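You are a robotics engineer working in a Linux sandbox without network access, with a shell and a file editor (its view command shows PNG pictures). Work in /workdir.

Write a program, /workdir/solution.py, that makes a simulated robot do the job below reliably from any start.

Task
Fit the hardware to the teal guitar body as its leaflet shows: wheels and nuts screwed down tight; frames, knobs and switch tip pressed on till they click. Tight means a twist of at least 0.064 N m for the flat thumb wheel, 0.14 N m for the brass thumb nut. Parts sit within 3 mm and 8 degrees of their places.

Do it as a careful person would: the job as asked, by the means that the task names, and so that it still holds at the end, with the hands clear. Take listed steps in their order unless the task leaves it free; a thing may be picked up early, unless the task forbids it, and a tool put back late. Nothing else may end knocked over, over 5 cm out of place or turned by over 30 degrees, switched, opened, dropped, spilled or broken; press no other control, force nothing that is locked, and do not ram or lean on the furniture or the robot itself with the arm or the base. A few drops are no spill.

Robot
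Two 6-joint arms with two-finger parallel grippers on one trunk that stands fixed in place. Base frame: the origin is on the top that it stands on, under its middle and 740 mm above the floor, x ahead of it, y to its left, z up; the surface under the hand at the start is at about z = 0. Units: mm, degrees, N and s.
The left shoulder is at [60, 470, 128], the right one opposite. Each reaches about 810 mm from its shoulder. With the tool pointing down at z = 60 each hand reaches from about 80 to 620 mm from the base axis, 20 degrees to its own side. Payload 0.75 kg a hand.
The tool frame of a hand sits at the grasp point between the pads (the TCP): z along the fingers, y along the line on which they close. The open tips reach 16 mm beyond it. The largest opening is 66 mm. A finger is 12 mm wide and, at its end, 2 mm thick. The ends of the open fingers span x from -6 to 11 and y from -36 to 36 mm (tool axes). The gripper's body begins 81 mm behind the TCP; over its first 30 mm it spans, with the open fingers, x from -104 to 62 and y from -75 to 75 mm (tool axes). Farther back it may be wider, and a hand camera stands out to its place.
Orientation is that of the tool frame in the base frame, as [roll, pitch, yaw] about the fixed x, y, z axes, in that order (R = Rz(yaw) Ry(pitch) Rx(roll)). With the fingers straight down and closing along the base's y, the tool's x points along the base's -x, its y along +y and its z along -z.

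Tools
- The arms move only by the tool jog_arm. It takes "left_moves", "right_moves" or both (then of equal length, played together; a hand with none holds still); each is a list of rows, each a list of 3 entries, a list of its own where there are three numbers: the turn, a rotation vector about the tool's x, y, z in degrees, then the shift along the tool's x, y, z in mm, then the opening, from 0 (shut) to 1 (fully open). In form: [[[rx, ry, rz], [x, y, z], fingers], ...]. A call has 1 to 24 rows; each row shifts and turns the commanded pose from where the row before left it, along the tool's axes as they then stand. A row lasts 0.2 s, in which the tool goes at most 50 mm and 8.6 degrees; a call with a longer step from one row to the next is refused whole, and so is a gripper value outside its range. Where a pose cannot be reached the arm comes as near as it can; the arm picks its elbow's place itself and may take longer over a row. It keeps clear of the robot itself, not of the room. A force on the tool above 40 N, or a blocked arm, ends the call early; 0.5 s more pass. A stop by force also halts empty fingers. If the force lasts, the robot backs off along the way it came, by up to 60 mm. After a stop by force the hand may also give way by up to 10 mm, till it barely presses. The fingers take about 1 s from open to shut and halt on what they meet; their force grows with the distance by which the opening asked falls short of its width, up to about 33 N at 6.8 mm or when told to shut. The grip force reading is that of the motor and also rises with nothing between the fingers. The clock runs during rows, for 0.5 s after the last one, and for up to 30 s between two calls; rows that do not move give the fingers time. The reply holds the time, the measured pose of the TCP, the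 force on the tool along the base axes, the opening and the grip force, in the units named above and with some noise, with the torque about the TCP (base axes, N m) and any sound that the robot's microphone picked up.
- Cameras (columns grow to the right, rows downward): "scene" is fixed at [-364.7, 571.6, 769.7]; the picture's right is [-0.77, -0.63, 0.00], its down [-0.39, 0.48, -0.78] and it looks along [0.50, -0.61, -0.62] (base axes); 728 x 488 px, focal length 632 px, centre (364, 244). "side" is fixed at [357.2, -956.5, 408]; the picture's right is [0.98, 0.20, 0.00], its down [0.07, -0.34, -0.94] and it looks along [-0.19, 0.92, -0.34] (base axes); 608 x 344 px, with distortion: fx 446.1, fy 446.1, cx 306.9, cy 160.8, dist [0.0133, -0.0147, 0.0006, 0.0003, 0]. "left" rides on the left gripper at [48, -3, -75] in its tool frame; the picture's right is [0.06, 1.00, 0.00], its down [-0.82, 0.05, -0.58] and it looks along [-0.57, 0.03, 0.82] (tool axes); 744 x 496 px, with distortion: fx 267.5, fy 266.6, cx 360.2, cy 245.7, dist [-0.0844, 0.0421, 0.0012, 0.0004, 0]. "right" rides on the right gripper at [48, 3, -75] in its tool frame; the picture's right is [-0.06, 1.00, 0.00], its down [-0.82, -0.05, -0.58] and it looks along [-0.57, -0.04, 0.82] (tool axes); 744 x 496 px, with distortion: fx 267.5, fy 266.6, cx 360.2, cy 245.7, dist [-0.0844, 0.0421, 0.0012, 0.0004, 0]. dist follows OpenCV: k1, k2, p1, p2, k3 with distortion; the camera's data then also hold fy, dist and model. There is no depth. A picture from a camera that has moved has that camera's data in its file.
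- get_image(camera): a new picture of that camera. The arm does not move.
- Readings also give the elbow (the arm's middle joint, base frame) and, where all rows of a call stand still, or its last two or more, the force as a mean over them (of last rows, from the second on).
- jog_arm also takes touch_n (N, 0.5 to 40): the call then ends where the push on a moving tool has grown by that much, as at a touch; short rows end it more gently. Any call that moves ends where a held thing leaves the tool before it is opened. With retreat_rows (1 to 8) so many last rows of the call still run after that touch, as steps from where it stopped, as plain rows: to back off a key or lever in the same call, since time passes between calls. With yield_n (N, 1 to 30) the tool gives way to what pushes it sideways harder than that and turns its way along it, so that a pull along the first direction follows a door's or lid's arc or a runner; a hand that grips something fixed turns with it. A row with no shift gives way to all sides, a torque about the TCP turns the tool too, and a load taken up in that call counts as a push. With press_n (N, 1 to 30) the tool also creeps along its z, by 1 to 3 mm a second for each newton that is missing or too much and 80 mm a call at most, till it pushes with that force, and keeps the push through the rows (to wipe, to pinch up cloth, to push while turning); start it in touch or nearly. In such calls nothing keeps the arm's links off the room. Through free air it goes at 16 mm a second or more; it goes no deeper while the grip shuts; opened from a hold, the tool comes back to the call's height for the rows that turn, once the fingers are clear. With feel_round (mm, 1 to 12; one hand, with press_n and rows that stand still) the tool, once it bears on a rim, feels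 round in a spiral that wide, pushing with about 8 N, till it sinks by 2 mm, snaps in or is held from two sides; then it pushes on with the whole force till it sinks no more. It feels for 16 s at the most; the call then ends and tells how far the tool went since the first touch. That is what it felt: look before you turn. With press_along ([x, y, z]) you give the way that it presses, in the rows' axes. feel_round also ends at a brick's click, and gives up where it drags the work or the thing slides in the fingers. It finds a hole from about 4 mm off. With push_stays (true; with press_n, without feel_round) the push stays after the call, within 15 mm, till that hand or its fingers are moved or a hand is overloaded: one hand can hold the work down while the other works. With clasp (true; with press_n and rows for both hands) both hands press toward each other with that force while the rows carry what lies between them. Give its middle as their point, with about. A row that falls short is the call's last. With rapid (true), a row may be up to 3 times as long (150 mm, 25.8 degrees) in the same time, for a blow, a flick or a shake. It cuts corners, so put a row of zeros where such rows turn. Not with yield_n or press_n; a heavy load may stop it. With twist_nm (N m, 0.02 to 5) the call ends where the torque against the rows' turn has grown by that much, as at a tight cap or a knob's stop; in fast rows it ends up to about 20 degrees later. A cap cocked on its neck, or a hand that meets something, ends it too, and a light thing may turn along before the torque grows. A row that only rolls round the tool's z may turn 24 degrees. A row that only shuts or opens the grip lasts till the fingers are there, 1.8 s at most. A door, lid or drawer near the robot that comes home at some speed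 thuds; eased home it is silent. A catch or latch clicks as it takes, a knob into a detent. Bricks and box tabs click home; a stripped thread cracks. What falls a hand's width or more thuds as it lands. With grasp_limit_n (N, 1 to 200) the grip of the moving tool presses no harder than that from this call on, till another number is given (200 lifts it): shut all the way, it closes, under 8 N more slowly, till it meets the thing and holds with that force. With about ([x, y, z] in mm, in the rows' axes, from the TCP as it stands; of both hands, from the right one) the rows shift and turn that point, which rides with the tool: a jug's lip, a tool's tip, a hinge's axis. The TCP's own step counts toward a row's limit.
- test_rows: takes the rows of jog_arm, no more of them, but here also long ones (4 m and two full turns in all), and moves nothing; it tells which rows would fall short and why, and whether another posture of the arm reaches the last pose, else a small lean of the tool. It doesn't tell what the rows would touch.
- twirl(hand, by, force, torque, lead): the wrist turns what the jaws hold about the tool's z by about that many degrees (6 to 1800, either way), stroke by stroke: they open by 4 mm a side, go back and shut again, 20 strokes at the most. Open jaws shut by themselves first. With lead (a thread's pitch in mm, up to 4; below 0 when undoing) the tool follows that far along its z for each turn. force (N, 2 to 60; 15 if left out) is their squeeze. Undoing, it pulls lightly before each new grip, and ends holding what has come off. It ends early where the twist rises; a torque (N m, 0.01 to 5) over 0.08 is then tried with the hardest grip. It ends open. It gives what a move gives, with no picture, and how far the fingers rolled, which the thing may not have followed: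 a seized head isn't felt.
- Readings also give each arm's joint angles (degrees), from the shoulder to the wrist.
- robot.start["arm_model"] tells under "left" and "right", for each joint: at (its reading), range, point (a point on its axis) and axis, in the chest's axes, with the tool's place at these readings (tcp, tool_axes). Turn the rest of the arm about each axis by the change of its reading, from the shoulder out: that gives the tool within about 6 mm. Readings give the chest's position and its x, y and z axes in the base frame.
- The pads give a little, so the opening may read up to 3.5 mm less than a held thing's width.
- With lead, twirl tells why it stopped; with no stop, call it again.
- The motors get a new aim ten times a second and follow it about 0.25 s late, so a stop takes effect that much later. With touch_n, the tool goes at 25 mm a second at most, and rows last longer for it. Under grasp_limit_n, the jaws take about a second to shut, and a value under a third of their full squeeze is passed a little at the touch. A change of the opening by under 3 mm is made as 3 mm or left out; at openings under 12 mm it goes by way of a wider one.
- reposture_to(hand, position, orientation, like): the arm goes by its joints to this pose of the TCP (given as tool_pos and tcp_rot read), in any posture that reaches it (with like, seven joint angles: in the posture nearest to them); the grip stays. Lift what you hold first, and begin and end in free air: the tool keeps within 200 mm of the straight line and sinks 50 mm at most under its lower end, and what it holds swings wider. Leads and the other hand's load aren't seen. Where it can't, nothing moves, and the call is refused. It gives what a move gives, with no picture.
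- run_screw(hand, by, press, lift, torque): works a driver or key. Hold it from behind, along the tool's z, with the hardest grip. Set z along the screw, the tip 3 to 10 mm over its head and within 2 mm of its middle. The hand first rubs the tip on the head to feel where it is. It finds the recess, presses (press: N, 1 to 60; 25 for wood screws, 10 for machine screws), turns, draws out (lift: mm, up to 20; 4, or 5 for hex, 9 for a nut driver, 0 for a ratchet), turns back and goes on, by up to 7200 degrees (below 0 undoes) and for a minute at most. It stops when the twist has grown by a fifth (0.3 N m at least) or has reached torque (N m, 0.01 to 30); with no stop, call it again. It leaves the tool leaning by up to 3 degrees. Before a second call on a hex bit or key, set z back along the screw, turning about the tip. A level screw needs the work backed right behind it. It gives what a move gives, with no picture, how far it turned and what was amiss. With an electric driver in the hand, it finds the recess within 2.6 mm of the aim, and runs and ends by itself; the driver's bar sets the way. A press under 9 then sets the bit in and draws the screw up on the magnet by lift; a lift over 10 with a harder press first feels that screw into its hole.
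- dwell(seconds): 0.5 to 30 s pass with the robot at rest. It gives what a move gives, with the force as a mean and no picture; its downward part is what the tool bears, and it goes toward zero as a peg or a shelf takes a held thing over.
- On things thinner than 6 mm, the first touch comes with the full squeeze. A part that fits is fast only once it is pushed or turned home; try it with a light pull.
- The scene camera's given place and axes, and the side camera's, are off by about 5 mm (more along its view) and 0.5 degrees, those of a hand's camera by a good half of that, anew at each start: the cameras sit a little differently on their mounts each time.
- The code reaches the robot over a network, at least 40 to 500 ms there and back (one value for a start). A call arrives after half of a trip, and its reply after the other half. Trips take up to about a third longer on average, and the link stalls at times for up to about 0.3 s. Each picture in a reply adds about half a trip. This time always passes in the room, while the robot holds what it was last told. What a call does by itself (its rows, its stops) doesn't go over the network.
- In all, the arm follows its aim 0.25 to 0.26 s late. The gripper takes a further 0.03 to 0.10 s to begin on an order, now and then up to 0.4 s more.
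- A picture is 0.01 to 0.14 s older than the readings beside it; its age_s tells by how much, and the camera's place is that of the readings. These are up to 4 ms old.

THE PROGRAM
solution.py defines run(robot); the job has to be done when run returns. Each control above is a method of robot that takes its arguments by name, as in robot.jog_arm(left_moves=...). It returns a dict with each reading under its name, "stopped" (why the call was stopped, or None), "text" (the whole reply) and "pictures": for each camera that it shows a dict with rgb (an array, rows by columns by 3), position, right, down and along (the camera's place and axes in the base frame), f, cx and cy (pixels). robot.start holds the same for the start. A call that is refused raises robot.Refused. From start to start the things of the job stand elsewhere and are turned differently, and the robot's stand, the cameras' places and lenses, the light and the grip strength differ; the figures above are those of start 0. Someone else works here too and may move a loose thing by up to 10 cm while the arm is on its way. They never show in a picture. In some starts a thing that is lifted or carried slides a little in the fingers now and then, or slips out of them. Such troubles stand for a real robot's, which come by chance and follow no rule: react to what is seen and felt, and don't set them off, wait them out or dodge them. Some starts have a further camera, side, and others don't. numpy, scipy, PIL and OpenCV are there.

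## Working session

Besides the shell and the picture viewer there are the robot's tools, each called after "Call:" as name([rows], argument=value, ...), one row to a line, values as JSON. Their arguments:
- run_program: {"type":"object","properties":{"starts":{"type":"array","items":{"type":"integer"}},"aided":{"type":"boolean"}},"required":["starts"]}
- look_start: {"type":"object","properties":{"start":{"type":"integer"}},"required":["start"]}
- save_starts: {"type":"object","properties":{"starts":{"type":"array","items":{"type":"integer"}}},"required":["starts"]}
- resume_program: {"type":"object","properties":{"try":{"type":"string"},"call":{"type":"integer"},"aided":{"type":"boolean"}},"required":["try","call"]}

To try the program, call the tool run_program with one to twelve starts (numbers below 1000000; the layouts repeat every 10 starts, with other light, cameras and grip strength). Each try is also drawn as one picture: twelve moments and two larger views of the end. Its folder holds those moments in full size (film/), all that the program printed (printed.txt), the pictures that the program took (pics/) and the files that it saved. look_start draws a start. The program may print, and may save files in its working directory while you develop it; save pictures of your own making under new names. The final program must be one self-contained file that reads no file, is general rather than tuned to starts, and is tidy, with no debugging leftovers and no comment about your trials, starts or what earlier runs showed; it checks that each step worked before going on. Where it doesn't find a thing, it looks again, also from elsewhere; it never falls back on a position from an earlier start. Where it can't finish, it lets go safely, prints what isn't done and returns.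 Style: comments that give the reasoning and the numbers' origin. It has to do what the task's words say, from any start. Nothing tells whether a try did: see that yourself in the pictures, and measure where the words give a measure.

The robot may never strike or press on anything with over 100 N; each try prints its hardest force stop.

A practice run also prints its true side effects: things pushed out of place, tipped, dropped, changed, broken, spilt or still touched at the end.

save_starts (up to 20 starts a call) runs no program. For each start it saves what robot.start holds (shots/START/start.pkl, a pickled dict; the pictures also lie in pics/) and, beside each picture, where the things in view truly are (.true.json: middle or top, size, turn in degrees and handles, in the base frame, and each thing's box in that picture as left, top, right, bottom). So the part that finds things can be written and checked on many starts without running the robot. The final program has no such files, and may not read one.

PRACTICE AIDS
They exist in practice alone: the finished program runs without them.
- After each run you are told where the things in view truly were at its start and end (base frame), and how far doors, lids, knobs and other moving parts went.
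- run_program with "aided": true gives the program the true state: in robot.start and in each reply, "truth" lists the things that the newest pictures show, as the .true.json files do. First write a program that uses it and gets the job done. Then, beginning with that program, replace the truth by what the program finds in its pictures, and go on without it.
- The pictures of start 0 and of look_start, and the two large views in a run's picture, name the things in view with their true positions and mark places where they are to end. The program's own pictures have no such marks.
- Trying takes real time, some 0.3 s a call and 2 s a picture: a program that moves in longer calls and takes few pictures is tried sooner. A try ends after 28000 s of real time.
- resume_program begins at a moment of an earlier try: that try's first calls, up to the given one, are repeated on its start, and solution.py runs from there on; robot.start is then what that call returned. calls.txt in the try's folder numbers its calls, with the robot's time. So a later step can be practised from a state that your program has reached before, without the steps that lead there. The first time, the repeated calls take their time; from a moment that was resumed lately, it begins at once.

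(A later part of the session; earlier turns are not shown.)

```bash
cd /workdir && cat src/5_arm.py src/3_models.py
```

```text
# ---------------------------------------------------------------- arms

# Link lengths and joint ranges are those of robot.start["arm_model"].  The first joint's range
# is narrower: test_rows reports the robot's own body in the way beyond 76 degrees.
UPPER_ARM, ELBOW_OFFSET, FOREARM, HAND = 300.0, 59.55, 300.0, 199.7
JOINT_AXES = (2, 1, 1, 0, 1, 0)
JOINT_RANGES = np.array([(-76, -104, 14, -175, 5, -175), (76, 70, 178, 175, 126, 175)]) * DEG
LINKS = [np.eye(4), np.eye(4), shift(ELBOW_OFFSET, 0, UPPER_ARM) @ turn(1, -np.pi / 2),
         shift(FOREARM), np.eye(4), np.eye(4)]
FLANGE = shift(HAND) @ turn(1, np.pi / 2)
# Friction lets each joint trail its aim by about this much (measured by turning back).
FRICTION = np.array([0.25, 0.5, 0.45, 0.15, 0.2, 0.2]) * DEG
# Motor torque for each radian that a joint trails its aim, in N mm (from the force readings).
STIFFNESS = np.array([43, 265, 227, 10.4, 37, 10.4]) * 1000
FULL_OPENING = 66.0
PAD = np.array([3.0, 0.0, 12.2])   # the middle of the fingertips' gripping faces, in tool axes
SAG = 2.0                          # a hand that is shaken loose settles this far below its aim


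class Trouble(Exception):
    """A step did not work; the message says what was seen or felt."""


class NoWay(Trouble):
    """The hand cannot get to where it is wanted; nothing has moved."""


def between(A, B, count):
    """Poses on the straight way from A to B, without A."""
    spin = to_vector(inv(A) @ B)[3:]
    return [pose((A @ from_vector(np.r_[0, 0, 0, s * spin]))[:3, :3],
                 A[:3, 3] + s * (B[:3, 3] - A[:3, 3])) for s in np.arange(1, count + 1) / count]


class Arm:
    """One arm with its camera.

    The motors' readings are off from the true angles by offsets, which the Survey finds.
    Poses that go in and out of this class are true ones.  q holds the angles as read, and
    aim the angles of the commanded pose, which no reading tells and which is kept track of.
    """

    def __init__(self, robot, side):
        self.robot, self.side = robot, side
        start = robot.start
        self.shoulder = np.add(start["arm_model"][side]["point"][1], start["chest position"])
        self.offsets = np.zeros(6)
        self.opening, self.sounds = FULL_OPENING, []
        self.take_readings(robot.dwell(seconds=0.5))
        self.aim = self.q
        self.mount = self.told_mount = inv(self.tool) @ Picture(self.snap()).told

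    def frames(self, q):
        """The frames of the six joints, then the tool's."""
        frames = [shift(*self.shoulder)]
        for link, axis, angle in zip(LINKS, JOINT_AXES, q):
            frames.append(frames[-1] @ link @ turn(axis, angle))
        return frames[1:] + [frames[-1] @ FLANGE]

    def forward(self, q):
        return self.frames(q)[-1]

    def inverse(self, T):
        """Joint angles with the elbow up, for a pose or an array of poses.

        Beyond its reach the arm is stretched toward the pose, with the elbow out of its range.
        """
        x, y, z, tool = (T[..., :3, i] for i in range(4))
        wrist = tool - HAND * z - self.shoulder
        upper, bend = np.hypot(UPPER_ARM, ELBOW_OFFSET), np.arctan2(ELBOW_OFFSET, UPPER_ARM)
        d = np.clip(norm(wrist, axis=-1), 10, upper + FOREARM - 1e-6)
        at_shoulder = np.arccos((upper ** 2 + d ** 2 - FOREARM ** 2) / (2 * upper * d))
        at_elbow = np.arccos((upper ** 2 + FOREARM ** 2 - d ** 2) / (2 * upper * FOREARM))
        q1 = np.arctan2(wrist[..., 1], wrist[..., 0])
        q2 = np.arctan2(norm(wrist[..., :2], axis=-1), wrist[..., 2]) - at_shoulder - bend
        q3 = np.pi - at_elbow + bend
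        dip = q2 + q3 - np.pi / 2
        ahead = np.stack([np.cos(q1) * np.cos(dip), np.sin(q1) * np.cos(dip), -np.sin(dip)], -1)
        aside = np.stack([-np.sin(q1), np.cos(q1), 0 * q1], -1)
        under = np.cross(aside, ahead)
        return np.stack([q1, q2, q3, np.arctan2((aside * z).sum(-1), (under * z).sum(-1)),
                         np.arccos((ahead * z).sum(-1).clip(-1, 1)),
                         np.arctan2((ahead * y).sum(-1), -(ahead * x).sum(-1))], -1)

    def angles(self, T):
        """The readings at which the tool is truly at T."""
        return self.inverse(T) - self.offsets

    def reaches(self, T, margin=1 * DEG):
        q = self.angles(T)
        return np.all((q > JOINT_RANGES[0] + margin) & (q < JOINT_RANGES[1] - margin), axis=-1)

    @property
    def tool(self):
        return self.forward(self.q + self.offsets)

    def take_readings(self, reply):
        read = {key[len(self.side) + 1:]: value for key, value in reply.items()
                if key.startswith(self.side + "_")}
        rotation = Rotation.from_euler("xyz", read["tcp_rot"], degrees=True).as_matrix()
        self.q = self.inverse(pose(rotation, read["tool_pos"]))
        self.width = read["width"]
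        self.force = np.array(read.get("mean force", read["force"]))
        self.twist = -np.dot(read["moment"], rotation[:, 2])
        self.stopped = reply["stopped"]
        self.sounds += [str(reply["heard"])] if reply.get("heard") else []

    def rows(self, aims):
        """Rows that take the commanded pose from the first of these angles through the others."""
        poses = [self.forward(aim) for aim in aims]
        steps = [to_vector(inv(A) @ B) for A, B in zip(poses, poses[1:])]
        return [[list(s[3:] / DEG), list(s[:3]), self.opening / FULL_OPENING] for s in steps]

    def send(self, rows, aim, **options):
        """One call, which ends at aim unless it is stopped; a stop that was not asked for raises."""
        try:
            reply = self.robot.jog_arm(**{self.side + "_moves": rows}, **options)
        except self.robot.Refused as refusal:
            raise Trouble(f"a move was refused ({refusal})") from None
        self.take_readings(reply)
        self.aim = self.q if self.stopped else aim
        if self.stopped and (set(options) <= {"about"} or "left the tool" in self.stopped):
            raise Trouble(self.stopped.split(";")[0])
        if "out of reach" in reply["text"]:
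            self.reset()
            raise Trouble("the arm cannot get there")

    def reset(self):
        """Command the pose that the arm has, when it is no longer known what is commanded."""
        T = self.forward(self.q)
        orientation = Rotation.from_matrix(T[:3, :3]).as_euler("xyz", degrees=True)
        before = self.tool   #D
        try:
            self.take_readings(self.robot.reposture_to(
                hand=self.side, position=list(T[:3, 3]), orientation=list(orientation),
                like=list(np.insert(self.q / DEG, 2, 0))))
        except self.robot.Refused:
            self.send(self.rows([self.aim] * 9), self.aim, yield_n=1)
        note('reset', self.miss(before), self.force)   #D
        self.aim = self.q

    def split(self, a, b, pace):
        """Even steps from the angles a to b, of at most pace mm and 7.5 degrees at the tool."""
        rows = np.array([row[:2] for row in self.rows(np.linspace(a, b, 2 + int(np.abs(b - a).max() * 6)))])
        count = len(rows) * (norm(rows, axis=2) / (7.5, pace)).max()
        return list(np.linspace(a, b, int(count) + 2)[1:])

    def play(self, aims, rest=1, pace=42.0):
        steps = [self.aim]
        for aim in aims:
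            steps += self.split(steps[-1], aim, pace)
        steps += steps[-1:] * rest
        for first in range(0, len(steps) - 1, 24):
            piece = steps[first:first + 25]
            self.send(self.rows(piece), piece[-1])

    def follow(self, poses, touching=False, pace=42.0):
        """Go through the poses, with all joints turning evenly from one to the next.

        A joint that turns back stands still till its aim has crossed the friction, so the
        aim is put ahead of it; only by a part for small turns, or the arm hunts to and fro.
        """
        aims, q, lead = [], self.q, self.aim - self.q
        for goal in map(self.angles, poses):
            lead = np.clip(lead + 2 * (goal - q), -FRICTION, FRICTION)
            aims.append(goal + lead)
            q = goal
        self.play(aims, pace=pace)
        if not touching:
            # In free air no joint trails by more than its friction, which corrects the record.
            resting = np.clip(self.aim - self.q, -FRICTION, FRICTION)
            self.aim = self.q + np.where(np.abs(lead) < FRICTION, resting, lead)

    def line(self, T, pace=20.0, start=None):
        start = self.tool if start is None else start
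        return between(start, T, int(norm(T[:3, 3] - start[:3, 3]) / pace) + 1)

    def move(self, T, pace=20.0, touching=False):
        self.follow(self.line(T, pace), touching)

    def miss(self, T):
        """Where the fingertips are, from where they would be at T (base axes)."""
        return apply(self.tool, PAD) - apply(T, PAD)

    def ease(self, T, heights=(14, 7, 0), tolerance=1.3, run_up=16):
        """Come down to T in steps.

        A joint at rest breaks loose with a jump of 0.2 to 0.4 degrees, so nudging to and fro
        is no use.  Steps in one direction keep the joints sliding, each makes up for the
        last one's miss, and a poor landing is tried again from above.
        """
        for height in heights:
            self.move(shift(z=height) @ T)
            if self.miss(T)[2] > height + 3 and self.force[2] > 8:
                raise Trouble("the hand met something on its way down")
        for slack in (0, 0.3, 0.6):
            if norm(self.miss(T)) < tolerance + slack:
                break
            self.follow([shift(z=run_up * h) @ T for h in (0.5, 1, 1, 0.67, 0.33, 0)])

    def levers(self, T):
        """How the fingertips move for a turn of each joint (one row for each)."""
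        frames = np.array(self.frames(self.inverse(T)))
        return np.cross(frames[range(6), :3, JOINT_AXES], apply(T, PAD) - frames[:6, :3, 3])

    def push(self, T, force):
        """Bear straight down with this force on what holds the fingertips at about T.

        The joints are unequally soft, so a pose commanded straight below would also push
        sideways, hard enough to slide the guitar.  Here each joint gets just its own share.
        """
        lead = -force * self.levers(T)[:, 2] / STIFFNESS
        self.play([self.angles(shift(z=SAG) @ T) + lead + np.clip(lead, -FRICTION, FRICTION)], rest=3, pace=6)

    def relax(self):
        """Aim at where the arm is, so that it neither pushes nor springs when the fingers open."""
        self.play([self.angles(shift(z=SAG) @ self.tool)], pace=10)

    def lower(self, T, depth):
        """Sink along the vertical through T, to depth below it or till the hand bears on something.

        Returns how far below T it got.  A step is so short that it makes 9 N if it is blocked.
        """
        levers = self.levers(T)
        step = np.clip(9 / norm(inv(levers.T @ (levers / STIFFNESS[:, None]))[:, 2]), 2.5, 7)
        sunk = -self.miss(T)[2]
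        while sunk < depth:
            before = sunk
            # Friction can swallow a step or a push, so they grow till the reading shows that the
            # hand bears.  Only then is it a push, which in free air would swing the hand aside.
            for steps in (1, 1.7, 2.4):
                self.move(shift(z=-before - steps * step) @ T, touching=True)
                if -self.miss(T)[2] > before + step / 2 or self.force[2] > 5:
                    break
            for force in (7, 10, 13):
                if -self.miss(T)[2] > before + step / 2 or (force > 7 and self.force[2] > 6.5):
                    break
                self.push(self.tool, force)
            sunk = -self.miss(T)[2]
            note('    lower %.1f' % step, self.miss(T), self.force)   #D
            if sunk < before + 1.2 or norm(self.miss(T)[:2]) > 4:   # it rests, or it slides off something
                break
            if sunk > 2:
                T = shift(*self.miss(T)[:2]) @ T
        return sunk

    def feel(self):
        """Rub a held part round on the rim that it rests on, so that it finds the hole."""
        self.send(self.rows([self.aim] * 11), self.aim, press_n=5, feel_round=3,
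                  press_along=list(-self.tool[2, :3]))
        if not self.stopped:    # a search that runs out leaves the command a centimetre off
            self.reset()

    def roll(self, angle, x, **options):
        """Turn about the line along the fingers that lies at this tool x; False if stopped."""
        count = int(abs(angle) * max(1 / (24 * DEG), abs(x) / 1.8)) + 1   # a quick roll may shift 2 mm a row
        rows = [[[0, 0, step / DEG], [0, 0, 0], self.opening / FULL_OPENING]
                for step in [angle / count] * count + [0]]
        aim = self.inverse(self.forward(self.aim) @ shift(x) @ turn(2, angle) @ shift(-x))
        self.send(rows, aim, about=[x, 0, 0], **options)
        return not self.stopped

    def set_fingers(self, opening):
        self.opening = float(np.clip(opening, 0, FULL_OPENING))
        self.play([], rest=2 + int(abs(self.opening - self.width) / 12))

    def allows(self, T):
        """Whether the arm can come down to T, and a little farther, without meeting the robot itself."""
        over = shift(z=30) @ T
        way = [self.aim, *np.linspace(self.angles(shift(z=20) @ self.tool), self.angles(over), 12),
               self.angles(shift(z=-5) @ T)]
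        return "robot's" not in self.robot.test_rows(**{self.side + "_moves": self.rows(way)})["text"]

    def snap(self):
        return self.robot.get_image(camera=self.side)["pictures"][self.side]

    def look(self):
        picture = Picture(self.snap())
        picture.arm, picture.q = self, self.inverse(picture.told @ inv(self.told_mount))
        self.locate(picture)
        picture.mask_fingers(self.mount, self.width)
        return picture

    def locate(self, picture):
        picture.tool = self.forward(picture.q + self.offsets)
        picture.camera = picture.tool @ self.mount


class Survey:
    """The body's pose and both arms' joint offsets, from all pictures of the body so far."""

    # Doubts before any picture: the body lies level on its mat; the readings are some degrees off.
    BODY_DOUBT = [100, 100, 1.0, 0.05 * DEG, 0.05 * DEG, 1]
    OFFSET_DOUBT = [1.5 * DEG] * 6
    # What constant offsets leave unexplained in a picture's pose.
    SCATTER = np.diag(np.square([0.3] * 3 + [0.1 * DEG] * 3))

    def __init__(self, arms, body):
        self.arms, self.body, self.sights = arms, body, []

    def add(self, arm, picture, found):
        """Take in a fit of the body, made with the body as its pivot."""
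        weight = inv(inv(found.information + 1e-6 * np.eye(6)) + self.SCATTER)
        self.sights.append((arm, picture.q, arm.mount @ inv(picture.camera) @ found.pose, weight))
        for _ in range(2):
            self.improve()

    def improve(self):
        level = standing(*self.body[:2, 3], BODY_HEIGHT, heading(self.body))
        normal = np.diag(1 / np.r_[self.BODY_DOUBT, self.OFFSET_DOUBT * len(self.arms)] ** 2)
        gradient = normal @ np.concatenate([to_vector(inv(level) @ self.body)]
                                           + [arm.offsets for arm in self.arms])
        to_body = inv(self.body)
        for arm, q, seen, weight in self.sights:
            frames = to_body @ np.array(arm.frames(q + arm.offsets))
            axes, first = frames[range(6), :3, JOINT_AXES], 6 + 6 * self.arms.index(arm)
            J = np.zeros((6, len(normal)))
            J[:, :6] = -np.eye(6)
            J[:, first:first + 6] = np.c_[np.cross(frames[:6, :3, 3], axes), axes].T
            normal += J.T @ weight @ J
            gradient += J.T @ weight @ to_vector(frames[6] @ seen)
        step = -np.linalg.solve(normal, gradient).reshape(-1, 6)
        self.body = self.body @ from_vector(step[0])
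        for arm, change in zip(self.arms, step[1:]):
            arm.offsets = arm.offsets + change


# ---------------------------------------------------------------- the guitar
# All sizes were measured from hand-camera pictures.  The body's frame has its origin on the
# top face in the middle of the bridge cavity, y toward the neck and x toward the switch side.

BODY_HEIGHT = 42.0
OUTLINE = [
    (-34.6, 185.3), (-36.2, 184.3), (-39, 177.2), (-43, 163.8), (-47, 156.2), (-54.8, 160.3),
    (-58.9, 168.2), (-63.6, 177.8), (-72.9, 189.7), (-100.9, 187.7), (-112.8, 175.1),
    (-117.9, 159.4), (-120.8, 138.4), (-117.4, 107.8), (-109.3, 86.2), (-105.9, 63),
    (-114.9, 36.9), (-129.1, 18.5), (-143.9, -7.4), (-152.2, -38.1), (-153.2, -61.2),
    (-152.1, -83.5), (-146.9, -116.1), (-131, -141.1), (-109.9, -157.2), (-83, -170.8),
    (-57.2, -169.1), (-42.7, -162.2), (-9.6, -146), (17.6, -144), (37.9, -150.5),
    (70.4, -164.4), (88.9, -170), (108.3, -165.6), (123.6, -151.7), (134.6, -139.8),
    (148.2, -112.5), (149.8, -88.4), (148.4, -63.8), (146.6, -34.9), (129.4, 16.6),
    (118.6, 32.6), (101.8, 60.8), (101.3, 89), (111.3, 110.2), (121, 130.7), (125.9, 161.9),
    (119.9, 192.9), (109.8, 214.8), (100.1, 222.8), (81.6, 224), (69.7, 214.5), (64.7, 201.1),
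    (62.2, 191.3), (56.2, 177.1), (53, 174.6), (44.2, 178.4), (36.8, 185.8), (34.6, 187.9)]
NECK_POCKET = [(27.3, 186), (27.3, 127.8), (-27.3, 127.8), (-27.3, 186)]
NECK_CAVITY, BRIDGE_CAVITY = (0, 86), (0, 0)
CAVITY_DEPTH = 17.7
BRIDGE_POSTS = [(-37, -46), (37, -46)]
TAIL_STUDS = [(-41, -94), (41, -94)]
POTS = [(-90, 10), (-110, -36), (-107, -85), (-83, -130)]   # from the neck to the tail
GUARD_PINS = [(-68, 70), (-74, 134)]
SWITCH = (90, 156)

Post = namedtuple("Post", "base_radius shoulder radius top")
BRIDGE_POST = Post(6.0, 4.5, 2.45, 23.2)
TAIL_STUD = Post(7.5, 3.6, 2.9, 24.4)
POT = Post(6.6, 2.5, 2.95, 12.2)
GUARD_PIN = Post(7.0, 7.5, 3.0, 13.3)
SWITCH_LEVER = Post(6.0, 7.5, 2.15, 18.6)


def body_outline(step):
    knots = np.r_[0, np.cumsum(norm(np.diff(OUTLINE, axis=0), axis=1))]
    curve, t = CubicSpline(knots, OUTLINE), np.arange(4, knots[-1] - 4, step)
    directions = curve(t, 1) / norm(curve(t, 1), axis=1)[:, None]
    return np.c_[curve(t), 0 * t], np.c_[directions, 0 * t]


def body_shape():
    marks = [body_outline(3.5), along_edges(NECK_POCKET, 0.0, 3.0, closed=False)]
    marks += [along_edges(rectangle(72, 40, at), 0.0, 3.0) for at in (NECK_CAVITY, BRIDGE_CAVITY)]
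    solids = []
    for post, places in ((BRIDGE_POST, BRIDGE_POSTS), (TAIL_STUD, TAIL_STUDS), (POT, POTS),
                         (GUARD_PIN, GUARD_PINS), (SWITCH_LEVER, [SWITCH])):
        for at in places:
            # A base's wall mirrors the lacquer, so only its top rim makes a sure edge.
            if post is POT:
                a = np.arange(6) * np.pi / 3
                corners = at + post.base_radius * np.c_[np.cos(a), np.sin(a)]
                solids.append(Prism(corners, 0, post.shoulder, edges="top"))
            else:
                solids.append(Cylinder(post.base_radius, 0, post.shoulder, at, edges="top"))
            solids.append(Cylinder(post.radius, post.shoulder, post.top - 0.6, at, edges="sides"))
    return Shape(solids, marks)


BODY = body_shape()


# ---------------------------------------------------------------- the parts
# A part's frame has its origin in the middle of its underside, z up and y along its length.

def washer_shape(radius, height, hole, edges="top foot sides"):
    return Shape([Cylinder(radius, 0, height, edges=edges)],
                 [along_circle(hole, height)], [along_circle(hole, 0)])


def plate_shape(corners, height, hole, holes, edges="top foot sides", marks=()):
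    return Shape([Prism(corners, 0, height, edges)],
                 [along_circle(hole, height, at) for at in holes] + list(marks),
                 [along_circle(hole, 0, at) for at in holes])


def frame_shape():
    outer, inner, height = (47.2, 90), (39.6, 71.6), 9
    bars = [Prism(rectangle(3.8, 90, (side * 21.7, 0)), 0, height, "") for side in (-1, 1)]
    bars += [Prism(rectangle(47.2, 9.2, (0, side * 40.4)), 0, height, "") for side in (-1, 1)]
    return Shape(bars, [along_edges(rectangle(*size), z)
                        for size in (outer, inner) for z in (0, height)])


PICKUP = Shape([Prism(rectangle(37.5, 69.6), 0, 34)],
               [along_circle(2.35, 34, (x, y)) for x in (-9.1, 9.1) for y in np.linspace(-25.4, 25.4, 6)])
FRAME = frame_shape()
WHEEL = washer_shape(9.5, 6, 2.85)
NUT = washer_shape(9.5, 11.7, 3.2)
RING = washer_shape(17.4, 3, 6.45, "top")
BRIDGE = plate_shape(rectangle(13.7, 89.7), 11, 3.2, [(0, -37), (0, 37)])
TAILPIECE = plate_shape(rectangle(18.7, 103.7), 12, 3.7, [(0, -41), (0, 41)])
GUARD = plate_shape([(18.1, -50), (18.1, 50), (-10.9, 50), (-22.9, 35.7), (-13.1, -38), (-1.2, -50)],
                    3, 3.7, [(5.1, -30), (-0.9, 34)], "top")
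KNOB = Shape([Cylinder(12.6, 0, 13), Cylinder(11, 13, 15.7, edges="top")], [], [along_circle(3.3, 0)])
TIP = Shape([Cylinder(6.3, 0, 16, edges="foot sides"),
             Cone(6.3, 16, 21, edges="top sides", top_radius=3.3)], [], [along_circle(2.3, 0)])

# width lies between the jaws and grip is the pads' height over the underside.  spins counts the
# turns about z that leave a part the same; a round one is tried in 24.  colour is what tint()
# gives for it, clarity is the share of its edges that a close picture shows as a rule, and perch
# is its height over the board of its rack.
Kind = namedtuple("Kind", "name shape width length height grip spins colour clarity perch")
ROUND = 24
SILVER, BLACK, YELLOW = (0.4, 0.45), (-0.7, 0.45), (0.1, -0.6)
PICKGUARD = Kind("pickguard", GUARD, 36, 100, 3, 2, 1, SILVER, 0.95, 8)
BLACK_TAILPIECE = Kind("tailpiece", TAILPIECE, 18.7, 103.7, 12, 7.5, 2, BLACK, 0.85, 0)
SILVER_PICKUP = Kind("silver pickup", PICKUP, 37.5, 69.6, 34, 27, 2, SILVER, 0.7, 0)
BLACK_PICKUP = Kind("black pickup", PICKUP, 37.5, 69.6, 34, 27, 2, BLACK, 0.85, 0)
CREAM_FRAME = Kind("pickup frame", FRAME, 47.2, 90, 9, 7, 2, (-0.15, 0.05), 0.8, 0)
SILVER_BRIDGE = Kind("bridge", BRIDGE, 13.7, 89.7, 14, 7.5, 2, SILVER, 0.85, 0)
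SWITCH_RING = Kind("switch ring", RING, 34.8, 34.8, 3, 3, ROUND, BLACK, 0.75, 8)
BLACK_KNOB = Kind("black knob", KNOB, 25.2, 25.2, 15.7, 7.5, ROUND, BLACK, 0.72, 0)
GOLD_KNOB = Kind("gold knob", KNOB, 25.2, 25.2, 15.7, 7.5, ROUND, YELLOW, 0.72, 0)
THUMB_WHEEL = Kind("thumb wheel", WHEEL, 19, 19, 6, 4.5, ROUND, SILVER, 0.85, 6)
THUMB_NUT = Kind("thumb nut", NUT, 19, 19, 11.7, 7, ROUND, YELLOW, 0.9, 0)
SWITCH_TIP = Kind("switch tip", TIP, 12.6, 12.6, 21, 11, ROUND, (0.4, 0.25), 0.82, 0)
# Large things are sought first, as a small shape can match a piece of one.
KINDS = [PICKGUARD, BLACK_TAILPIECE, SILVER_PICKUP, BLACK_PICKUP, CREAM_FRAME, SILVER_BRIDGE,
         SWITCH_RING, BLACK_KNOB, GOLD_KNOB, THUMB_WHEEL, THUMB_NUT, SWITCH_TIP]

# A rack shows by its board.  That looks the same when turned round, so pegs are put at both ends.
BOARD = 6
WHEEL_RACK = Shape([Prism(rectangle(168, 105), 0, BOARD, "top")]
                   + [Cylinder(2.5, BOARD, 18, (x, y), "") for x in (-59, 0, 59) for y in (-27.5, 27.5)]
                   + [Cylinder(2.5, BOARD, 18, (x, 0), "") for x in (-57, 57)])
RING_RACK = Shape([Prism(rectangle(190, 52), 0, BOARD, "top"), Prism(rectangle(158, 16), BOARD, 13, "")])

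# The leaflet's card has its origin in the middle of its foot and x up its face.
CARD_WIDTH, CARD_LENGTH, CARD_SLOPE = 420, 304, 60 * DEG
CARD = Shape([Prism(rectangle(CARD_LENGTH, CARD_WIDTH, (CARD_LENGTH / 2, 0)), -1, 0, "top")])


# ---------------------------------------------------------------- the leaflet's steps
# Heights are of a part's underside over the body's top: entry where it first meets its post or
# cavity, rest where it stops without being pressed or turned, seat where it ends.

Step = namedtuple("Step", "kind at yaw entry rest seat finish")
ACROSS = np.pi / 2
STEPS = [
    Step(SILVER_PICKUP, NECK_CAVITY, ACROSS, 0, -CAVITY_DEPTH, -CAVITY_DEPTH, None),
    Step(BLACK_PICKUP, BRIDGE_CAVITY, ACROSS, 0, -CAVITY_DEPTH, -CAVITY_DEPTH, None),
    *[Step(CREAM_FRAME, at, ACROSS, 16.3, 1, 0, "press") for at in (NECK_CAVITY, BRIDGE_CAVITY)],
    *[Step(THUMB_WHEEL, at, 0, BRIDGE_POST.top, 7.5, 4.5, "screw") for at in BRIDGE_POSTS],
    Step(BLACK_TAILPIECE, (0, -94), ACROSS, TAIL_STUD.top, 3.6, 3.6, None),
    Step(SILVER_BRIDGE, (0, -46), ACROSS, BRIDGE_POST.top, 10.3, 10.3, None),
    *[Step(THUMB_NUT, at, 0, TAIL_STUD.top, 21.6, 15.6, "screw") for at in TAIL_STUDS],
    Step(SWITCH_RING, SWITCH, 0, SWITCH_LEVER.shoulder, 0, 0, None),
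    Step(PICKGUARD, (-73.1, 100), 0, GUARD_PIN.top, 7.5, 7.5, None),
    Step(SWITCH_TIP, SWITCH, 0, SWITCH_LEVER.top, 8.3, 7.5, "press"),
    *[Step(BLACK_KNOB, at, 0, POT.top, 3.3, 2.5, "press") for at in POTS[2:]],
    *[Step(GOLD_KNOB, at, 0, POT.top, 3.3, 2.5, "press") for at in POTS[:2]]]
```

```bash
cd /workdir && cat src/4_vision.py src/2_shapes.py; cat tmp/t10.py; cat tmp/s.sh; cat tmp/ld.py
```

```text
# ---------------------------------------------------------------- pictures

# Straight edges of one finger (start and end; tool axes, y counted from the fingertip's face).
FINGER_EDGES = np.array([
    [(7.9, 0.0, 16.28), (-0.88, -0.05, 16.22)], [(-1.35, 0.08, 15.36), (-25.45, 6.71, -51.95)],
    [(8.64, 1.61, 17.22), (18.67, 25.1, -34.39)], [(9.71, 7.21, -42.16), (6.06, 3.48, -18.22)],
    [(10.55, 6.88, -42.96), (17.04, 7.93, -49.88)], [(9.11, 8.28, -54.92), (-5.6, 7.38, -55.4)],
    [(25.19, 14.99, -43.3), (25.47, 20.58, -43.11)]])
# Two rings of points that together cover a finger as its camera sees it.
FINGER_COVER = [
    [(8, 0, 16.3), (8.5, 1.9, 16.3), (18.7, 25.1, -34.4), (25.2, 23, -43.2), (26, 30, -44),
     (30, 30, -54), (22, 34, -66), (-20, 30, -76), (-34, 9, -76), (-25.5, 6.7, -52), (-1.1, 0, 16.2)],
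    [(25.2, 8, -43.2), (25.4, 26, -43.2), (22, 26, -60), (22, 8, -60)]]
EDGE_MIN = 0.015   # wood grain and shadow rims stay below this contrast per pixel


def lookup(image, uv):
    """An image's values at any array of (column, row) positions."""
    flat = np.asarray(uv, np.float32).reshape(-1, 2)
    rows = -(-len(flat) // 1024)    # remap wants a 2-D array of moderate size
    grid = np.zeros((max(rows, 1) * 1024, 2), np.float32)
    grid[:len(flat)] = flat
    values = cv2.remap(image, grid.reshape(-1, 1024, 2), None, cv2.INTER_LINEAR,
                       borderMode=cv2.BORDER_REPLICATE)
    return values.reshape(-1, *image.shape[2:])[:len(flat)].reshape(uv.shape[:-1] + image.shape[2:])


class Picture:
    """A camera picture with the pose from which it was taken."""

    def __init__(self, data, camera=None):
        self.lens = data
        u, _, v = np.linalg.svd(np.array([data["right"], data["down"], data["along"]]).T)
        self.told = pose(u @ v, data["position"])
        self.camera = self.told if camera is None else camera
        self.free = np.zeros(data["rgb"].shape[:2], np.uint8)   # 255 where no finger is in the way
        self.free[4:-4, 4:-4] = 255

    def blurred(self, sigma):
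        return cv2.GaussianBlur(self.lens["rgb"].astype(np.float32), (0, 0), sigma)

    @cached_property
    def fine(self):
        return self.blurred(0.7)

    @cached_property
    def soft(self):
        return self.blurred(3.0)

    @cached_property
    def grain(self):
        """The slope that the sensor's noise alone makes, which in the dark would pass for edges."""
        fine = self.blurred(0.7)
        return 2.5 * np.median(np.abs(fine - cv2.GaussianBlur(fine, (0, 0), 1.2)).mean(2))

    def window(self, points, margin=40):
        """The piece of the picture round some points, which is quicker to work on than the whole."""
        uv, lens = self.pixels(points), self.lens
        left, top = (uv.min(0) - margin).clip(0).astype(int)
        right, bottom = (uv.max(0) + margin).astype(int)
        area = np.s_[top:bottom, left:right]
        piece = Picture(dict(lens, rgb=lens["rgb"][area], cx=lens["cx"] - left, cy=lens["cy"] - top),
                        self.camera)
        piece.grain, piece.free = self.grain, self.free[area]
        return piece

    def project(self, points):
        """Pixels of points given in the camera's axes."""
        lens = self.lens
        x, y = (points[..., i] / np.maximum(points[..., 2], 1e-3) for i in (0, 1))
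        k1, k2, p1, p2, k3 = lens.get("dist", np.zeros(5))
        r = np.minimum(x * x + y * y, 9.0)
        s = 1 + r * (k1 + r * (k2 + r * k3))
        u = x * s + 2 * p1 * x * y + p2 * (r + 2 * x * x)
        v = y * s + p1 * (r + 2 * y * y) + 2 * p2 * x * y
        return np.stack([lens["f"] * u + lens["cx"], lens.get("fy", lens["f"]) * v + lens["cy"]],
                        -1).clip(-5000, 5000)

    def pixels(self, points):
        return self.project(apply(inv(self.camera), points))

    def shows(self, uv):
        return lookup(self.free, uv) > 252

    def mask_fingers(self, mount, width):
        for ring in FINGER_COVER:
            ring = np.array(ring) + (0, width / 2, 0)
            ring = np.vstack([np.linspace(a, b, 6) for a, b in zip(ring, np.roll(ring, -1, 0))])
            for side in (-1, 1):
                points = apply(inv(mount), ring * (1, side, 1))
                points[:, 2] = np.maximum(points[:, 2], norm(points[:, :2], axis=1) / 2.5)
                polygon = [self.project(points).round().astype(np.int32)]
                cv2.fillPoly(self.free, polygon, 0)
                cv2.polylines(self.free, polygon, True, 0, 6)

    def across(self, points, directions):
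        """Pixels of edge points (camera axes), and the picture's directions across the edges."""
        uv = self.project(points)
        t = self.project(points + 0.2 * directions) - uv
        t /= norm(t, axis=1)[:, None] + 1e-9
        return uv, np.c_[t[:, 1], -t[:, 0]]

    def find_edges(self, uv, normals, reach):
        """Distance along each normal to the likeliest edge within reach, and its contrast.

        Contrast is what the fine picture's slope has over the soft one's: that keeps the
        sharp rims of things and drops the rims of shadows.  It is taken relative to the
        brightness, as black parts often lie in the hand's own shadow.
        """
        steps = np.arange(-reach - 1.5, reach + 1.51, 0.5)
        line = uv[:, None] + steps[None, :, None] * normals[:, None]
        aside = np.c_[-normals[:, 1], normals[:, 0]][:, None]
        fine = sum(lookup(self.fine, line + k * aside) for k in (-1, 0, 1)) / 3
        soft = lookup(self.soft, line)
        slope, soft_slope = (norm(a[:, 4:] - a[:, :-4], axis=2) / 2 for a in (fine, soft))
        contrast = (slope - soft_slope - self.grain) / (np.minimum(soft[:, 2:-2].mean(2), 70) + 12)
        before, here, after = slope[:, :-2], slope[:, 1:-1], slope[:, 2:]
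        contrast = np.maximum(contrast[:, 1:-1], 0) * ((here >= before) & (here >= after))
        steps = steps[3:-3]
        merit = contrast / (contrast + 0.08) * np.exp(-0.5 * (steps / (0.8 * reach)) ** 2)
        best = np.arange(len(uv)), merit.argmax(1)
        peak = 0.25 * (before - after)[best] / np.minimum((before - 2 * here + after)[best], -1e-6)
        return steps[best[1]] + peak.clip(-0.5, 0.5), contrast[best]

    @cached_property
    def edge_field(self):
        """Edge contrast with doubled direction angle, so that crossing edges cancel."""
        terms = []
        for image in (self.fine, self.soft):
            gx, gy = (cv2.Sobel(image, -1, *d, scale=1 / 8) for d in ((1, 0), (0, 1)))
            terms.append([cv2.transform(a, np.ones((1, 3))) for a in (gx * gx, gy * gy, gx * gy)])
        (xx, yy, xy), (soft_xx, soft_yy, _) = terms
        contrast = np.maximum(np.sqrt(xx + yy) - np.sqrt(soft_xx + soft_yy) - self.grain, 0)
        contrast /= np.minimum(self.soft.mean(2), 70) + 12
        weight = contrast / (contrast + 0.06) / (xx + yy + 1e-6) * (self.free > 0)
        return np.dstack([(xx - yy) * weight, 2 * xy * weight])

    def edge_rays(self):
        """For each pixel on an edge: the rays to its two ends (base axes), and its strength."""
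        field, lens = self.edge_field, self.lens
        strength, angle = norm(field, axis=2), np.arctan2(field[..., 1], field[..., 0]) / 2
        slopes = [(3000 * strength * f(angle)).astype(np.int16) for f in (np.cos, np.sin)]
        at = np.nonzero(cv2.Canny(*slopes, 950, 1300, L2gradient=True))
        half = 0.5 * np.c_[-np.sin(angle[at]), np.cos(angle[at])]
        uv = np.stack([np.c_[at[1], at[0]] + side * half for side in (-1, 1)], 1)
        matrix = np.array([[lens["f"], 0, lens["cx"]], [0, lens["fy"], lens["cy"]], [0, 0, 1]])
        rays = cv2.undistortPoints(uv.reshape(-1, 1, 2), matrix, np.array(lens["dist"], float))
        rays = np.dstack([rays.reshape(-1, 2, 2), np.ones((len(uv), 2))])
        return rays @ self.camera[:3, :3].T, strength[at]


Fit = namedtuple("Fit", "pose support count information")


def visible_edges(picture, shape, T, others=()):
    """The shape's edge points (its own axes) that the picture can show, with their directions.

    others are (shape, pose) of things that may stand in the way.
    """
    eye = picture.camera[:3, 3]
    points, directions = shape.contour(apply(inv(T), eye))
    seen = apply(inv(picture.camera) @ T, points)
    keep = (seen[:, 2] > 15) & picture.shows(picture.project(seen))
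    points, directions = points[keep], directions[keep]
    for other, place in others:
        keep = ~other.hides(apply(inv(place) @ T, points), apply(inv(place), eye), 1.2)
        points, directions = points[keep], directions[keep]
    return points, directions


def fit(pictures, shape, start, spread, others=(), reaches=(4, 3, 2, 1.5), pivot=None, prior=None):
    """Move a shape from the pose start till its edges lie on the edges in the pictures.

    spread is the doubt (3 shifts, 3 turns) in the pose prior, in the axes of pivot.  Support
    is the share of the shape's visible edge points that found an edge within a pixel.
    """
    prior = start if prior is None else prior
    pivot = prior if pivot is None else pivot
    T, weights = start, 1 / np.asarray(spread, float) ** 2
    for reach in reaches:
        jacobians, misses, trusts = [np.zeros((0, 6))], [np.zeros(0)], [np.zeros(0)]
        for picture in pictures:
            points, directions = visible_edges(picture, shape, T, others)
            to_camera = inv(picture.camera) @ T
            seen = apply(to_camera, points)
            uv, normals = picture.across(seen, directions @ to_camera[:3, :3].T)
            miss, contrast = picture.find_edges(uv, normals, reach)
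            axes = (inv(picture.camera) @ pivot)[:3, :3].T
            rate = np.stack([((picture.project(seen + 0.01 * a) - uv) * normals).sum(1)
                             for a in axes], 1) / 0.01
            jacobians.append(np.c_[rate, np.cross(apply(inv(pivot) @ T, points), rate)])
            misses.append(miss)
            trusts.append((contrast > EDGE_MIN) * contrast / (contrast + 0.04))
        J, miss, trust = np.vstack(jacobians), np.concatenate(misses), np.concatenate(trusts)
        moved, step = to_vector(inv(pivot) @ T @ inv(prior) @ pivot), np.zeros(6)
        for _ in range(4):
            # Neighbouring points err alike, so each counts as good to 1 px only.
            w = trust / (1 + ((miss - J @ step) / (0.35 * reach)) ** 2)
            information = J.T @ (w[:, None] * J)
            step = np.linalg.solve(information + np.diag(weights), J.T @ (w * miss) - weights * moved)
        T = pivot @ from_vector(step) @ inv(pivot) @ T
    hits = (trust > 0) & (np.abs(miss - J @ step) < 1.0)
    return Fit(T, hits.sum() / max(len(hits), 1), len(hits), information)


def grid(*ranges):
    """All combinations of steps, from (half width, step) for each axis."""
    axes = [np.arange(-int(half / step), int(half / step) + 1) * step for half, step in ranges]
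    return np.stack(np.meshgrid(*axes, indexing="ij"), -1).reshape(-1, len(axes))


def search(pictures, shape, poses, offsets, blur=1.0, keep=3):
    """The best distinct placements among the poses shifted by the offsets (base axes)."""
    fields = [cv2.GaussianBlur(picture.edge_field, (0, 0), blur) for picture in pictures]
    found = []
    for T in poses:
        score = np.zeros(len(offsets))
        for picture, field in zip(pictures, fields):
            points, directions = shape.contour(apply(inv(T), picture.camera[:3, 3]))
            every = max(1, len(points) // 70)
            to_camera = inv(picture.camera) @ T
            seen = apply(to_camera, points[::every])
            _, n = picture.across(seen, directions[::every] @ to_camera[:3, :3].T)
            uv = picture.project(seen[None] + (offsets @ picture.camera[:3, :3])[:, None])
            wanted = np.c_[n[:, 0] ** 2 - n[:, 1] ** 2, 2 * n[:, 0] * n[:, 1]]
            score += (lookup(field, uv) * wanted).sum(2).mean(1)
        for _ in range(keep):
            best = score.argmax()
            found.append((score[best], shift(*offsets[best]) @ T))
            score[norm(offsets - offsets[best], axis=1) < 3] = -1
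    chosen = []
    for _, T in sorted(found, key=lambda f: -f[0]):
        steps = [to_vector(inv(other) @ T) for other in chosen]
        if all(norm(s[:3]) > 2.5 or norm(s[3:]) > 8 * DEG for s in steps):
            chosen.append(T)
        if len(chosen) == keep:
            break
    return chosen


class Fingers:
    """Both fingers' edges, as a shape in the tool's axes."""

    def __init__(self, width):
        lines = [(np.linspace(0.15, 0.85, n)[:, None] * (b - a) + a + (0, width / 2, 0),
                  np.tile((b - a) / norm(b - a), (n, 1)))
                 for (a, b), n in zip(FINGER_EDGES, (8, 24, 18, 6, 5, 6, 5))]
        self.lines = [np.vstack([a, a * (1, -1, 1)]) for a in map(np.vstack, zip(*lines))]

    def contour(self, eye):
        return self.lines


def find_mount(data, told, width):
    """The camera's true pose on its hand, from where the open fingers show in a picture."""
    picture, fingers = Picture(data, told), Fingers(width)
    spread = [2.5] * 3 + [0.25 * DEG] * 3
    fits = [fit([picture], fingers, T, spread, reaches=(6, 4, 3, 2, 1.5), prior=np.eye(4),
                pivot=shift(*told[:3, 3]))
            for T in search([picture], fingers, [np.eye(4)], grid(*[(7, 0.7)] * 3), blur=2.0)]
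    best = max(fits, key=lambda f: f.support)
    return inv(best.pose) @ told, best.support


def search_body(picture):
    """Rough poses of the body: its outline has teal on the inside and none outside."""
    red, green, blue = cv2.split(picture.soft)
    teal = ((np.minimum(green, blue + 0.15 * green) - red) / (green + 15) / 0.25).clip(0, 1)
    teal = cv2.GaussianBlur((teal - 0.4) * (picture.free > 0), (0, 0), 2)
    floor = np.c_[grid((480, 4), (480, 4)), np.full(241 * 241, BODY_HEIGHT)] + (330, 0, 0)
    seen = apply(inv(picture.camera), floor)
    plan = (lookup(teal, picture.project(seen)) * (seen[:, 2] > 30)).reshape(241, 241)
    found = []
    for yaw in np.arange(-40, 41, 2.5) * DEG:
        ring = apply(turn(2, yaw), body_outline(6.0)[0])[:, 1::-1] / 4 + 70
        inside = cv2.fillPoly(np.zeros((141, 141), np.float32), [ring.round().astype(np.int32)], 1)
        pattern = 2 * inside - cv2.dilate(inside, np.ones((13, 13)))
        score = cv2.filter2D(plan.astype(np.float32), -1, pattern, borderType=cv2.BORDER_CONSTANT)
        found.append((score.max(), standing(*floor[score.argmax()], yaw)))
    return max(found, key=lambda f: f[0])[1]


# ---------------------------------------------------------------- shapes

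def along_edges(corners, z, step=2.0, closed=True):
    """Points on a polygon's sides, clear of its corners, and the sides' directions."""
    corners = np.array(corners, float)
    ends = np.roll(corners, -1, 0)
    points, directions = [], []
    for a, b in list(zip(corners, ends))[:None if closed else -1]:
        n = max(2, int(norm(b - a) / step))
        points.append(a + (np.arange(n)[:, None] + 1) / (n + 1) * (b - a))
        directions.append(np.tile((b - a) / norm(b - a), (n, 1)))
    points, directions = np.vstack(points), np.vstack(directions)
    return np.c_[points, np.full(len(points), z)], np.c_[directions, np.zeros(len(points))]


def along_circle(radius, z, at=(0, 0)):
    a = np.linspace(0, 2 * np.pi, int(np.clip(4 * radius, 14, 48)), endpoint=False)
    return (np.c_[at[0] + radius * np.cos(a), at[1] + radius * np.sin(a), 0 * a + z],
            np.c_[-np.sin(a), np.cos(a), 0 * a])


def rectangle(width, length, at=(0, 0)):
    return np.array([(-1, -1), (1, -1), (1, 1), (-1, 1)]) * (width / 2, length / 2) + at


class Solid:
    """An upright convex column from z0 to z1: the base of Cylinder and Prism.

    edges names those that show in a picture: "top", "foot" and "sides".
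    """

    def contour(self, eye):
        for name, (points, directions), faces_eye in (("top", self.top, eye[2] > self.z1),
                                                      ("foot", self.foot, eye[2] < self.z0)):
            if name in self.edges:
                outward = np.c_[directions[:, 1], -directions[:, 0]]
                keep = faces_eye | ((outward * (eye[:2] - points[:, :2])).sum(1) > 0)
                yield points[keep], directions[keep]
        n = int((self.z1 - self.z0) / 1.6) - 1
        if "sides" in self.edges and n > 1:
            for a, b in self.uprights(eye):
                a, b = np.r_[a, self.z0], np.r_[b, self.z1]
                yield np.linspace(a, b, n + 2)[1:-1], np.tile((b - a) / norm(b - a), (n, 1))

    def hides(self, points, eye, margin):
        """Which points have this solid, grown by margin, between them and the eye."""
        ray = eye - points
        rise = np.where(np.abs(ray[:, 2]) < 1e-6, 1e-6, ray[:, 2])
        a, b = (self.z0 - margin - points[:, 2]) / rise, (self.z1 + margin - points[:, 2]) / rise
        enter, leave = np.maximum(np.minimum(a, b), 0), np.minimum(np.maximum(a, b), 1)
        return (enter < leave) & self.crossed(points[:, :2], ray[:, :2], enter, leave, margin)


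class Cylinder(Solid):
    def __init__(self, radius, z0, z1, at=(0, 0), edges="top foot sides", top_radius=None):
        self.radius, self.top_radius = radius, top_radius or radius
        self.z0, self.z1, self.at, self.edges = z0, z1, np.array(at, float), edges
        self.top, self.foot = along_circle(self.top_radius, z1, at), along_circle(radius, z0, at)

    def uprights(self, eye):
        off = eye[:2] - self.at
        widening = (self.top_radius - self.radius) / (self.z1 - self.z0)
        radius = self.radius + widening * (eye[2] - self.z0)
        if norm(off) < abs(radius) + 0.2 * abs(eye[2] - self.z1):   # seen end on
            return []
        a = np.arctan2(off[1], off[0]) + np.array([-1, 1]) * np.arccos(radius / norm(off))
        return [(self.at + self.radius * d, self.at + self.top_radius * d)
                for d in np.c_[np.cos(a), np.sin(a)]]

    def crossed(self, start, ray, enter, leave, margin):
        start = start - self.at
        t = np.clip(-(start * ray).sum(1) / ((ray * ray).sum(1) + 1e-9), enter, leave)
        return norm(start + t[:, None] * ray, axis=1) < self.top_radius + margin


class Cone(Cylinder):
    """The tapering end of a cylinder.  Its foot shows only where it is the outline."""

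    def contour(self, eye):
        yield from super().contour(eye)
        points, directions = self.foot
        outward = (np.c_[directions[:, 1], -directions[:, 0]] * (eye - points)[:, :2]).sum(1)
        taper = (self.radius - self.top_radius) / (self.z1 - self.z0)
        keep = (outward < 0) & (outward + taper * (eye[2] - self.z0) > 0)
        yield points[keep], directions[keep]


class Prism(Solid):
    def __init__(self, corners, z0, z1, edges="top foot sides"):
        self.corners, self.z0, self.z1, self.edges = np.array(corners, float), z0, z1, edges
        self.top, self.foot = along_edges(corners, z1), along_edges(corners, z0)
        side = np.roll(self.corners, -1, 0) - self.corners
        self.normals = np.c_[side[:, 1], -side[:, 0]] / norm(side, axis=1)[:, None]

    def uprights(self, eye):
        near = (self.normals * (eye[:2] - self.corners)).sum(1) > 0
        return [(corner, corner) for corner in self.corners[near != np.roll(near, 1)]]

    def crossed(self, start, ray, enter, leave, margin):
        room = (self.normals * self.corners).sum(1) + margin - start @ self.normals.T
        rate = ray @ self.normals.T
        t = room / np.where(np.abs(rate) < 1e-9, 1e-9, rate)
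        enter = np.maximum(enter, np.where(rate < 0, t, -np.inf).max(1))
        return enter < np.minimum(leave, np.where(rate >= 0, t, np.inf).min(1))


class Shape:
    """Solids, plus lines drawn on faces that look up (marks) or down (undermarks)."""

    def __init__(self, solids, marks=(), undermarks=()):
        self.solids, self.marks, self.undermarks = list(solids), list(marks), list(undermarks)

    def contour(self, eye, smallest=0):
        """Points on the edges that the eye can see, and the edges' directions."""
        lines = [line for solid in self.solids for line in solid.contour(eye)]
        lines += [line for line in self.marks if eye[2] > line[0][0, 2]]
        lines += [line for line in self.undermarks if eye[2] < line[0][0, 2]]
        lines = [line for line in lines if len(line[0]) and np.ptp(line[0], axis=0).max() > smallest]
        points, directions = (np.vstack(a) for a in zip(*lines))
        # Where an edge is foreshortened its points would pile up, so they are thinned out.
        length = norm(np.cross(directions, points - eye), axis=1) / norm(points - eye, axis=1)
        seen = (np.diff(np.floor(np.cumsum(np.minimum(1.2 * length, 1))), prepend=0) > 0)
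        seen &= (length > 0.2) & ~self.hides(points, eye, -0.4)
        return points[seen], directions[seen]

    def hides(self, points, eye, margin):
        return np.any([solid.hides(points, eye, margin) for solid in self.solids], axis=0)
exec(open('tmp/ld.py').read())
def note(*a): print(*a)
run='023_start41'; K=kept(run); B,cal=pickle.load(open(f'runs/{run}/cal.pkl','rb')); ims=[]
for k in K:
    if k['n'] in(715,719):
        p=picof(k); b=Bench([],k['B']); b.done=STEPS[:9]
        hid=[(NUT,k['P'])]
        f=spot_body(p,B,b.fitted(B)+hid); print(k['n'],fmt(B),fmt(f.pose),f.support,f.count,fmt(k['B']))
        ims.append(overlay(p,[(BODY,k['B'])]+b.fitted(k['B'])+hid,'',1)); ims.append(overlay(p,[(BODY,f.pose)]+b.fitted(f.pose)+hid,'',1))
mont(ims,2)
#!/bin/bash
# compact per-step summary: s.sh RUN
python3 - "$@" <<'P'
import sys,re,glob
for d in sorted(glob.glob(f'/workdir/runs/{sys.argv[1]}*')):
    out=[]; cur=None; L=open(d+'/notes.txt').read().split('\n')
    for l in L:
        m=re.match(r'\[(\d+)\] +(.*)',l)
        if not m:
            if 'Error' in l or 'Trouble:' in l: out.append(' !!'+l[:150])
            continue
        n,t=m.groups(); w=t.split()
        if w[0]=='=====': out.append(f' |{w[1]}' if w[1]!=cur else ''); cur=w[1]
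        elif w[0]=='TROUBLE': out.append(f' @{n}!{re.sub(r"stopped in row .*?: ","",t[8:])[:28]}!')
        elif w[0] in('felt','reset','seek','shoved'): out.append({'felt':'f','reset':'r','seek':'s','shoved':'V'}[w[0]])
        elif t.startswith('put down'): out.append('P')
        elif w[0]=='missing' and w[1]!='[]': out.append(' '+t)
        elif w[0]=='real': out.append(' '+t)
        elif w[0]=='REFUSED': out.append(' REFUSED')
    print(d.split('/')[-1]+':'+''.join(out))
P
import pickle,glob,sys,time,os
os.chdir('/workdir')
for f in sorted(glob.glob('src/[0-9]*.py')): exec(compile(open(f).read(),f,'exec'))
exec(open('dev/harness.py').read())
class FakeRobot:
    def __init__(s,n=0): s.start=pickle.load(open(f'shots/{n}/start.pkl','rb'))
def log(run): return pickle.load(open(glob.glob(f'runs/{run}*/log.pkl')[0],'rb'))
def kept(run): return pickle.load(open(glob.glob(f'runs/{run}*/kept.pkl')[0],'rb'))
def picof(k):
    p=Picture(k['data'],k['camera']);f=k['free'];p.free=(255*(f if f.ndim==2 else np.unpackbits(f).reshape(p.free.shape))).astype(np.uint8);p.tool=k['tool'];p.q=k['q'];return p
def mont(ims, cols, name='tmp/a.png'):
    h=max(i.shape[0] for i in ims); ww=max(i.shape[1] for i in ims)
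    M=np.zeros(((len(ims)+cols-1)//cols*h,cols*ww,3),np.uint8)
    for k,i in enumerate(ims): M[k//cols*h:k//cols*h+i.shape[0],k%cols*ww:k%cols*ww+i.shape[1]]=i
    cv2.imwrite(name,M)
FakeRobot.dwell=lambda s,**k:s.start
FakeRobot.get_image=lambda s,**k:s.start
SCANS=['017_start0']+[f'018_start{n}' for n in (11,2,13,4,15,6,17,8,19)]
def scanset(run):
    """pictures re-located with the final calibration, body, truth"""
    import json
    B,cal=pickle.load(open(glob.glob(f'runs/{run}*/cal.pkl')[0],'rb')); arms={}
    n=int(run.split('start')[1])
    for side,off,m in cal: a=arms[side]=Arm(FakeRobot(n%20),side); a.offsets=off; a.mount=m
    P=[];T={}
    for k in kept(run):
        for t in k['truth'] or []: T[(t['name'],tuple(t['centre']))]=t
        if k['tag']=='scene': continue
        p=picof(k); p.side=k['side']; p.tag=k['tag']; arms[p.side].locate(p); P.append(p)
    return P,B,list(T.values()),arms
```

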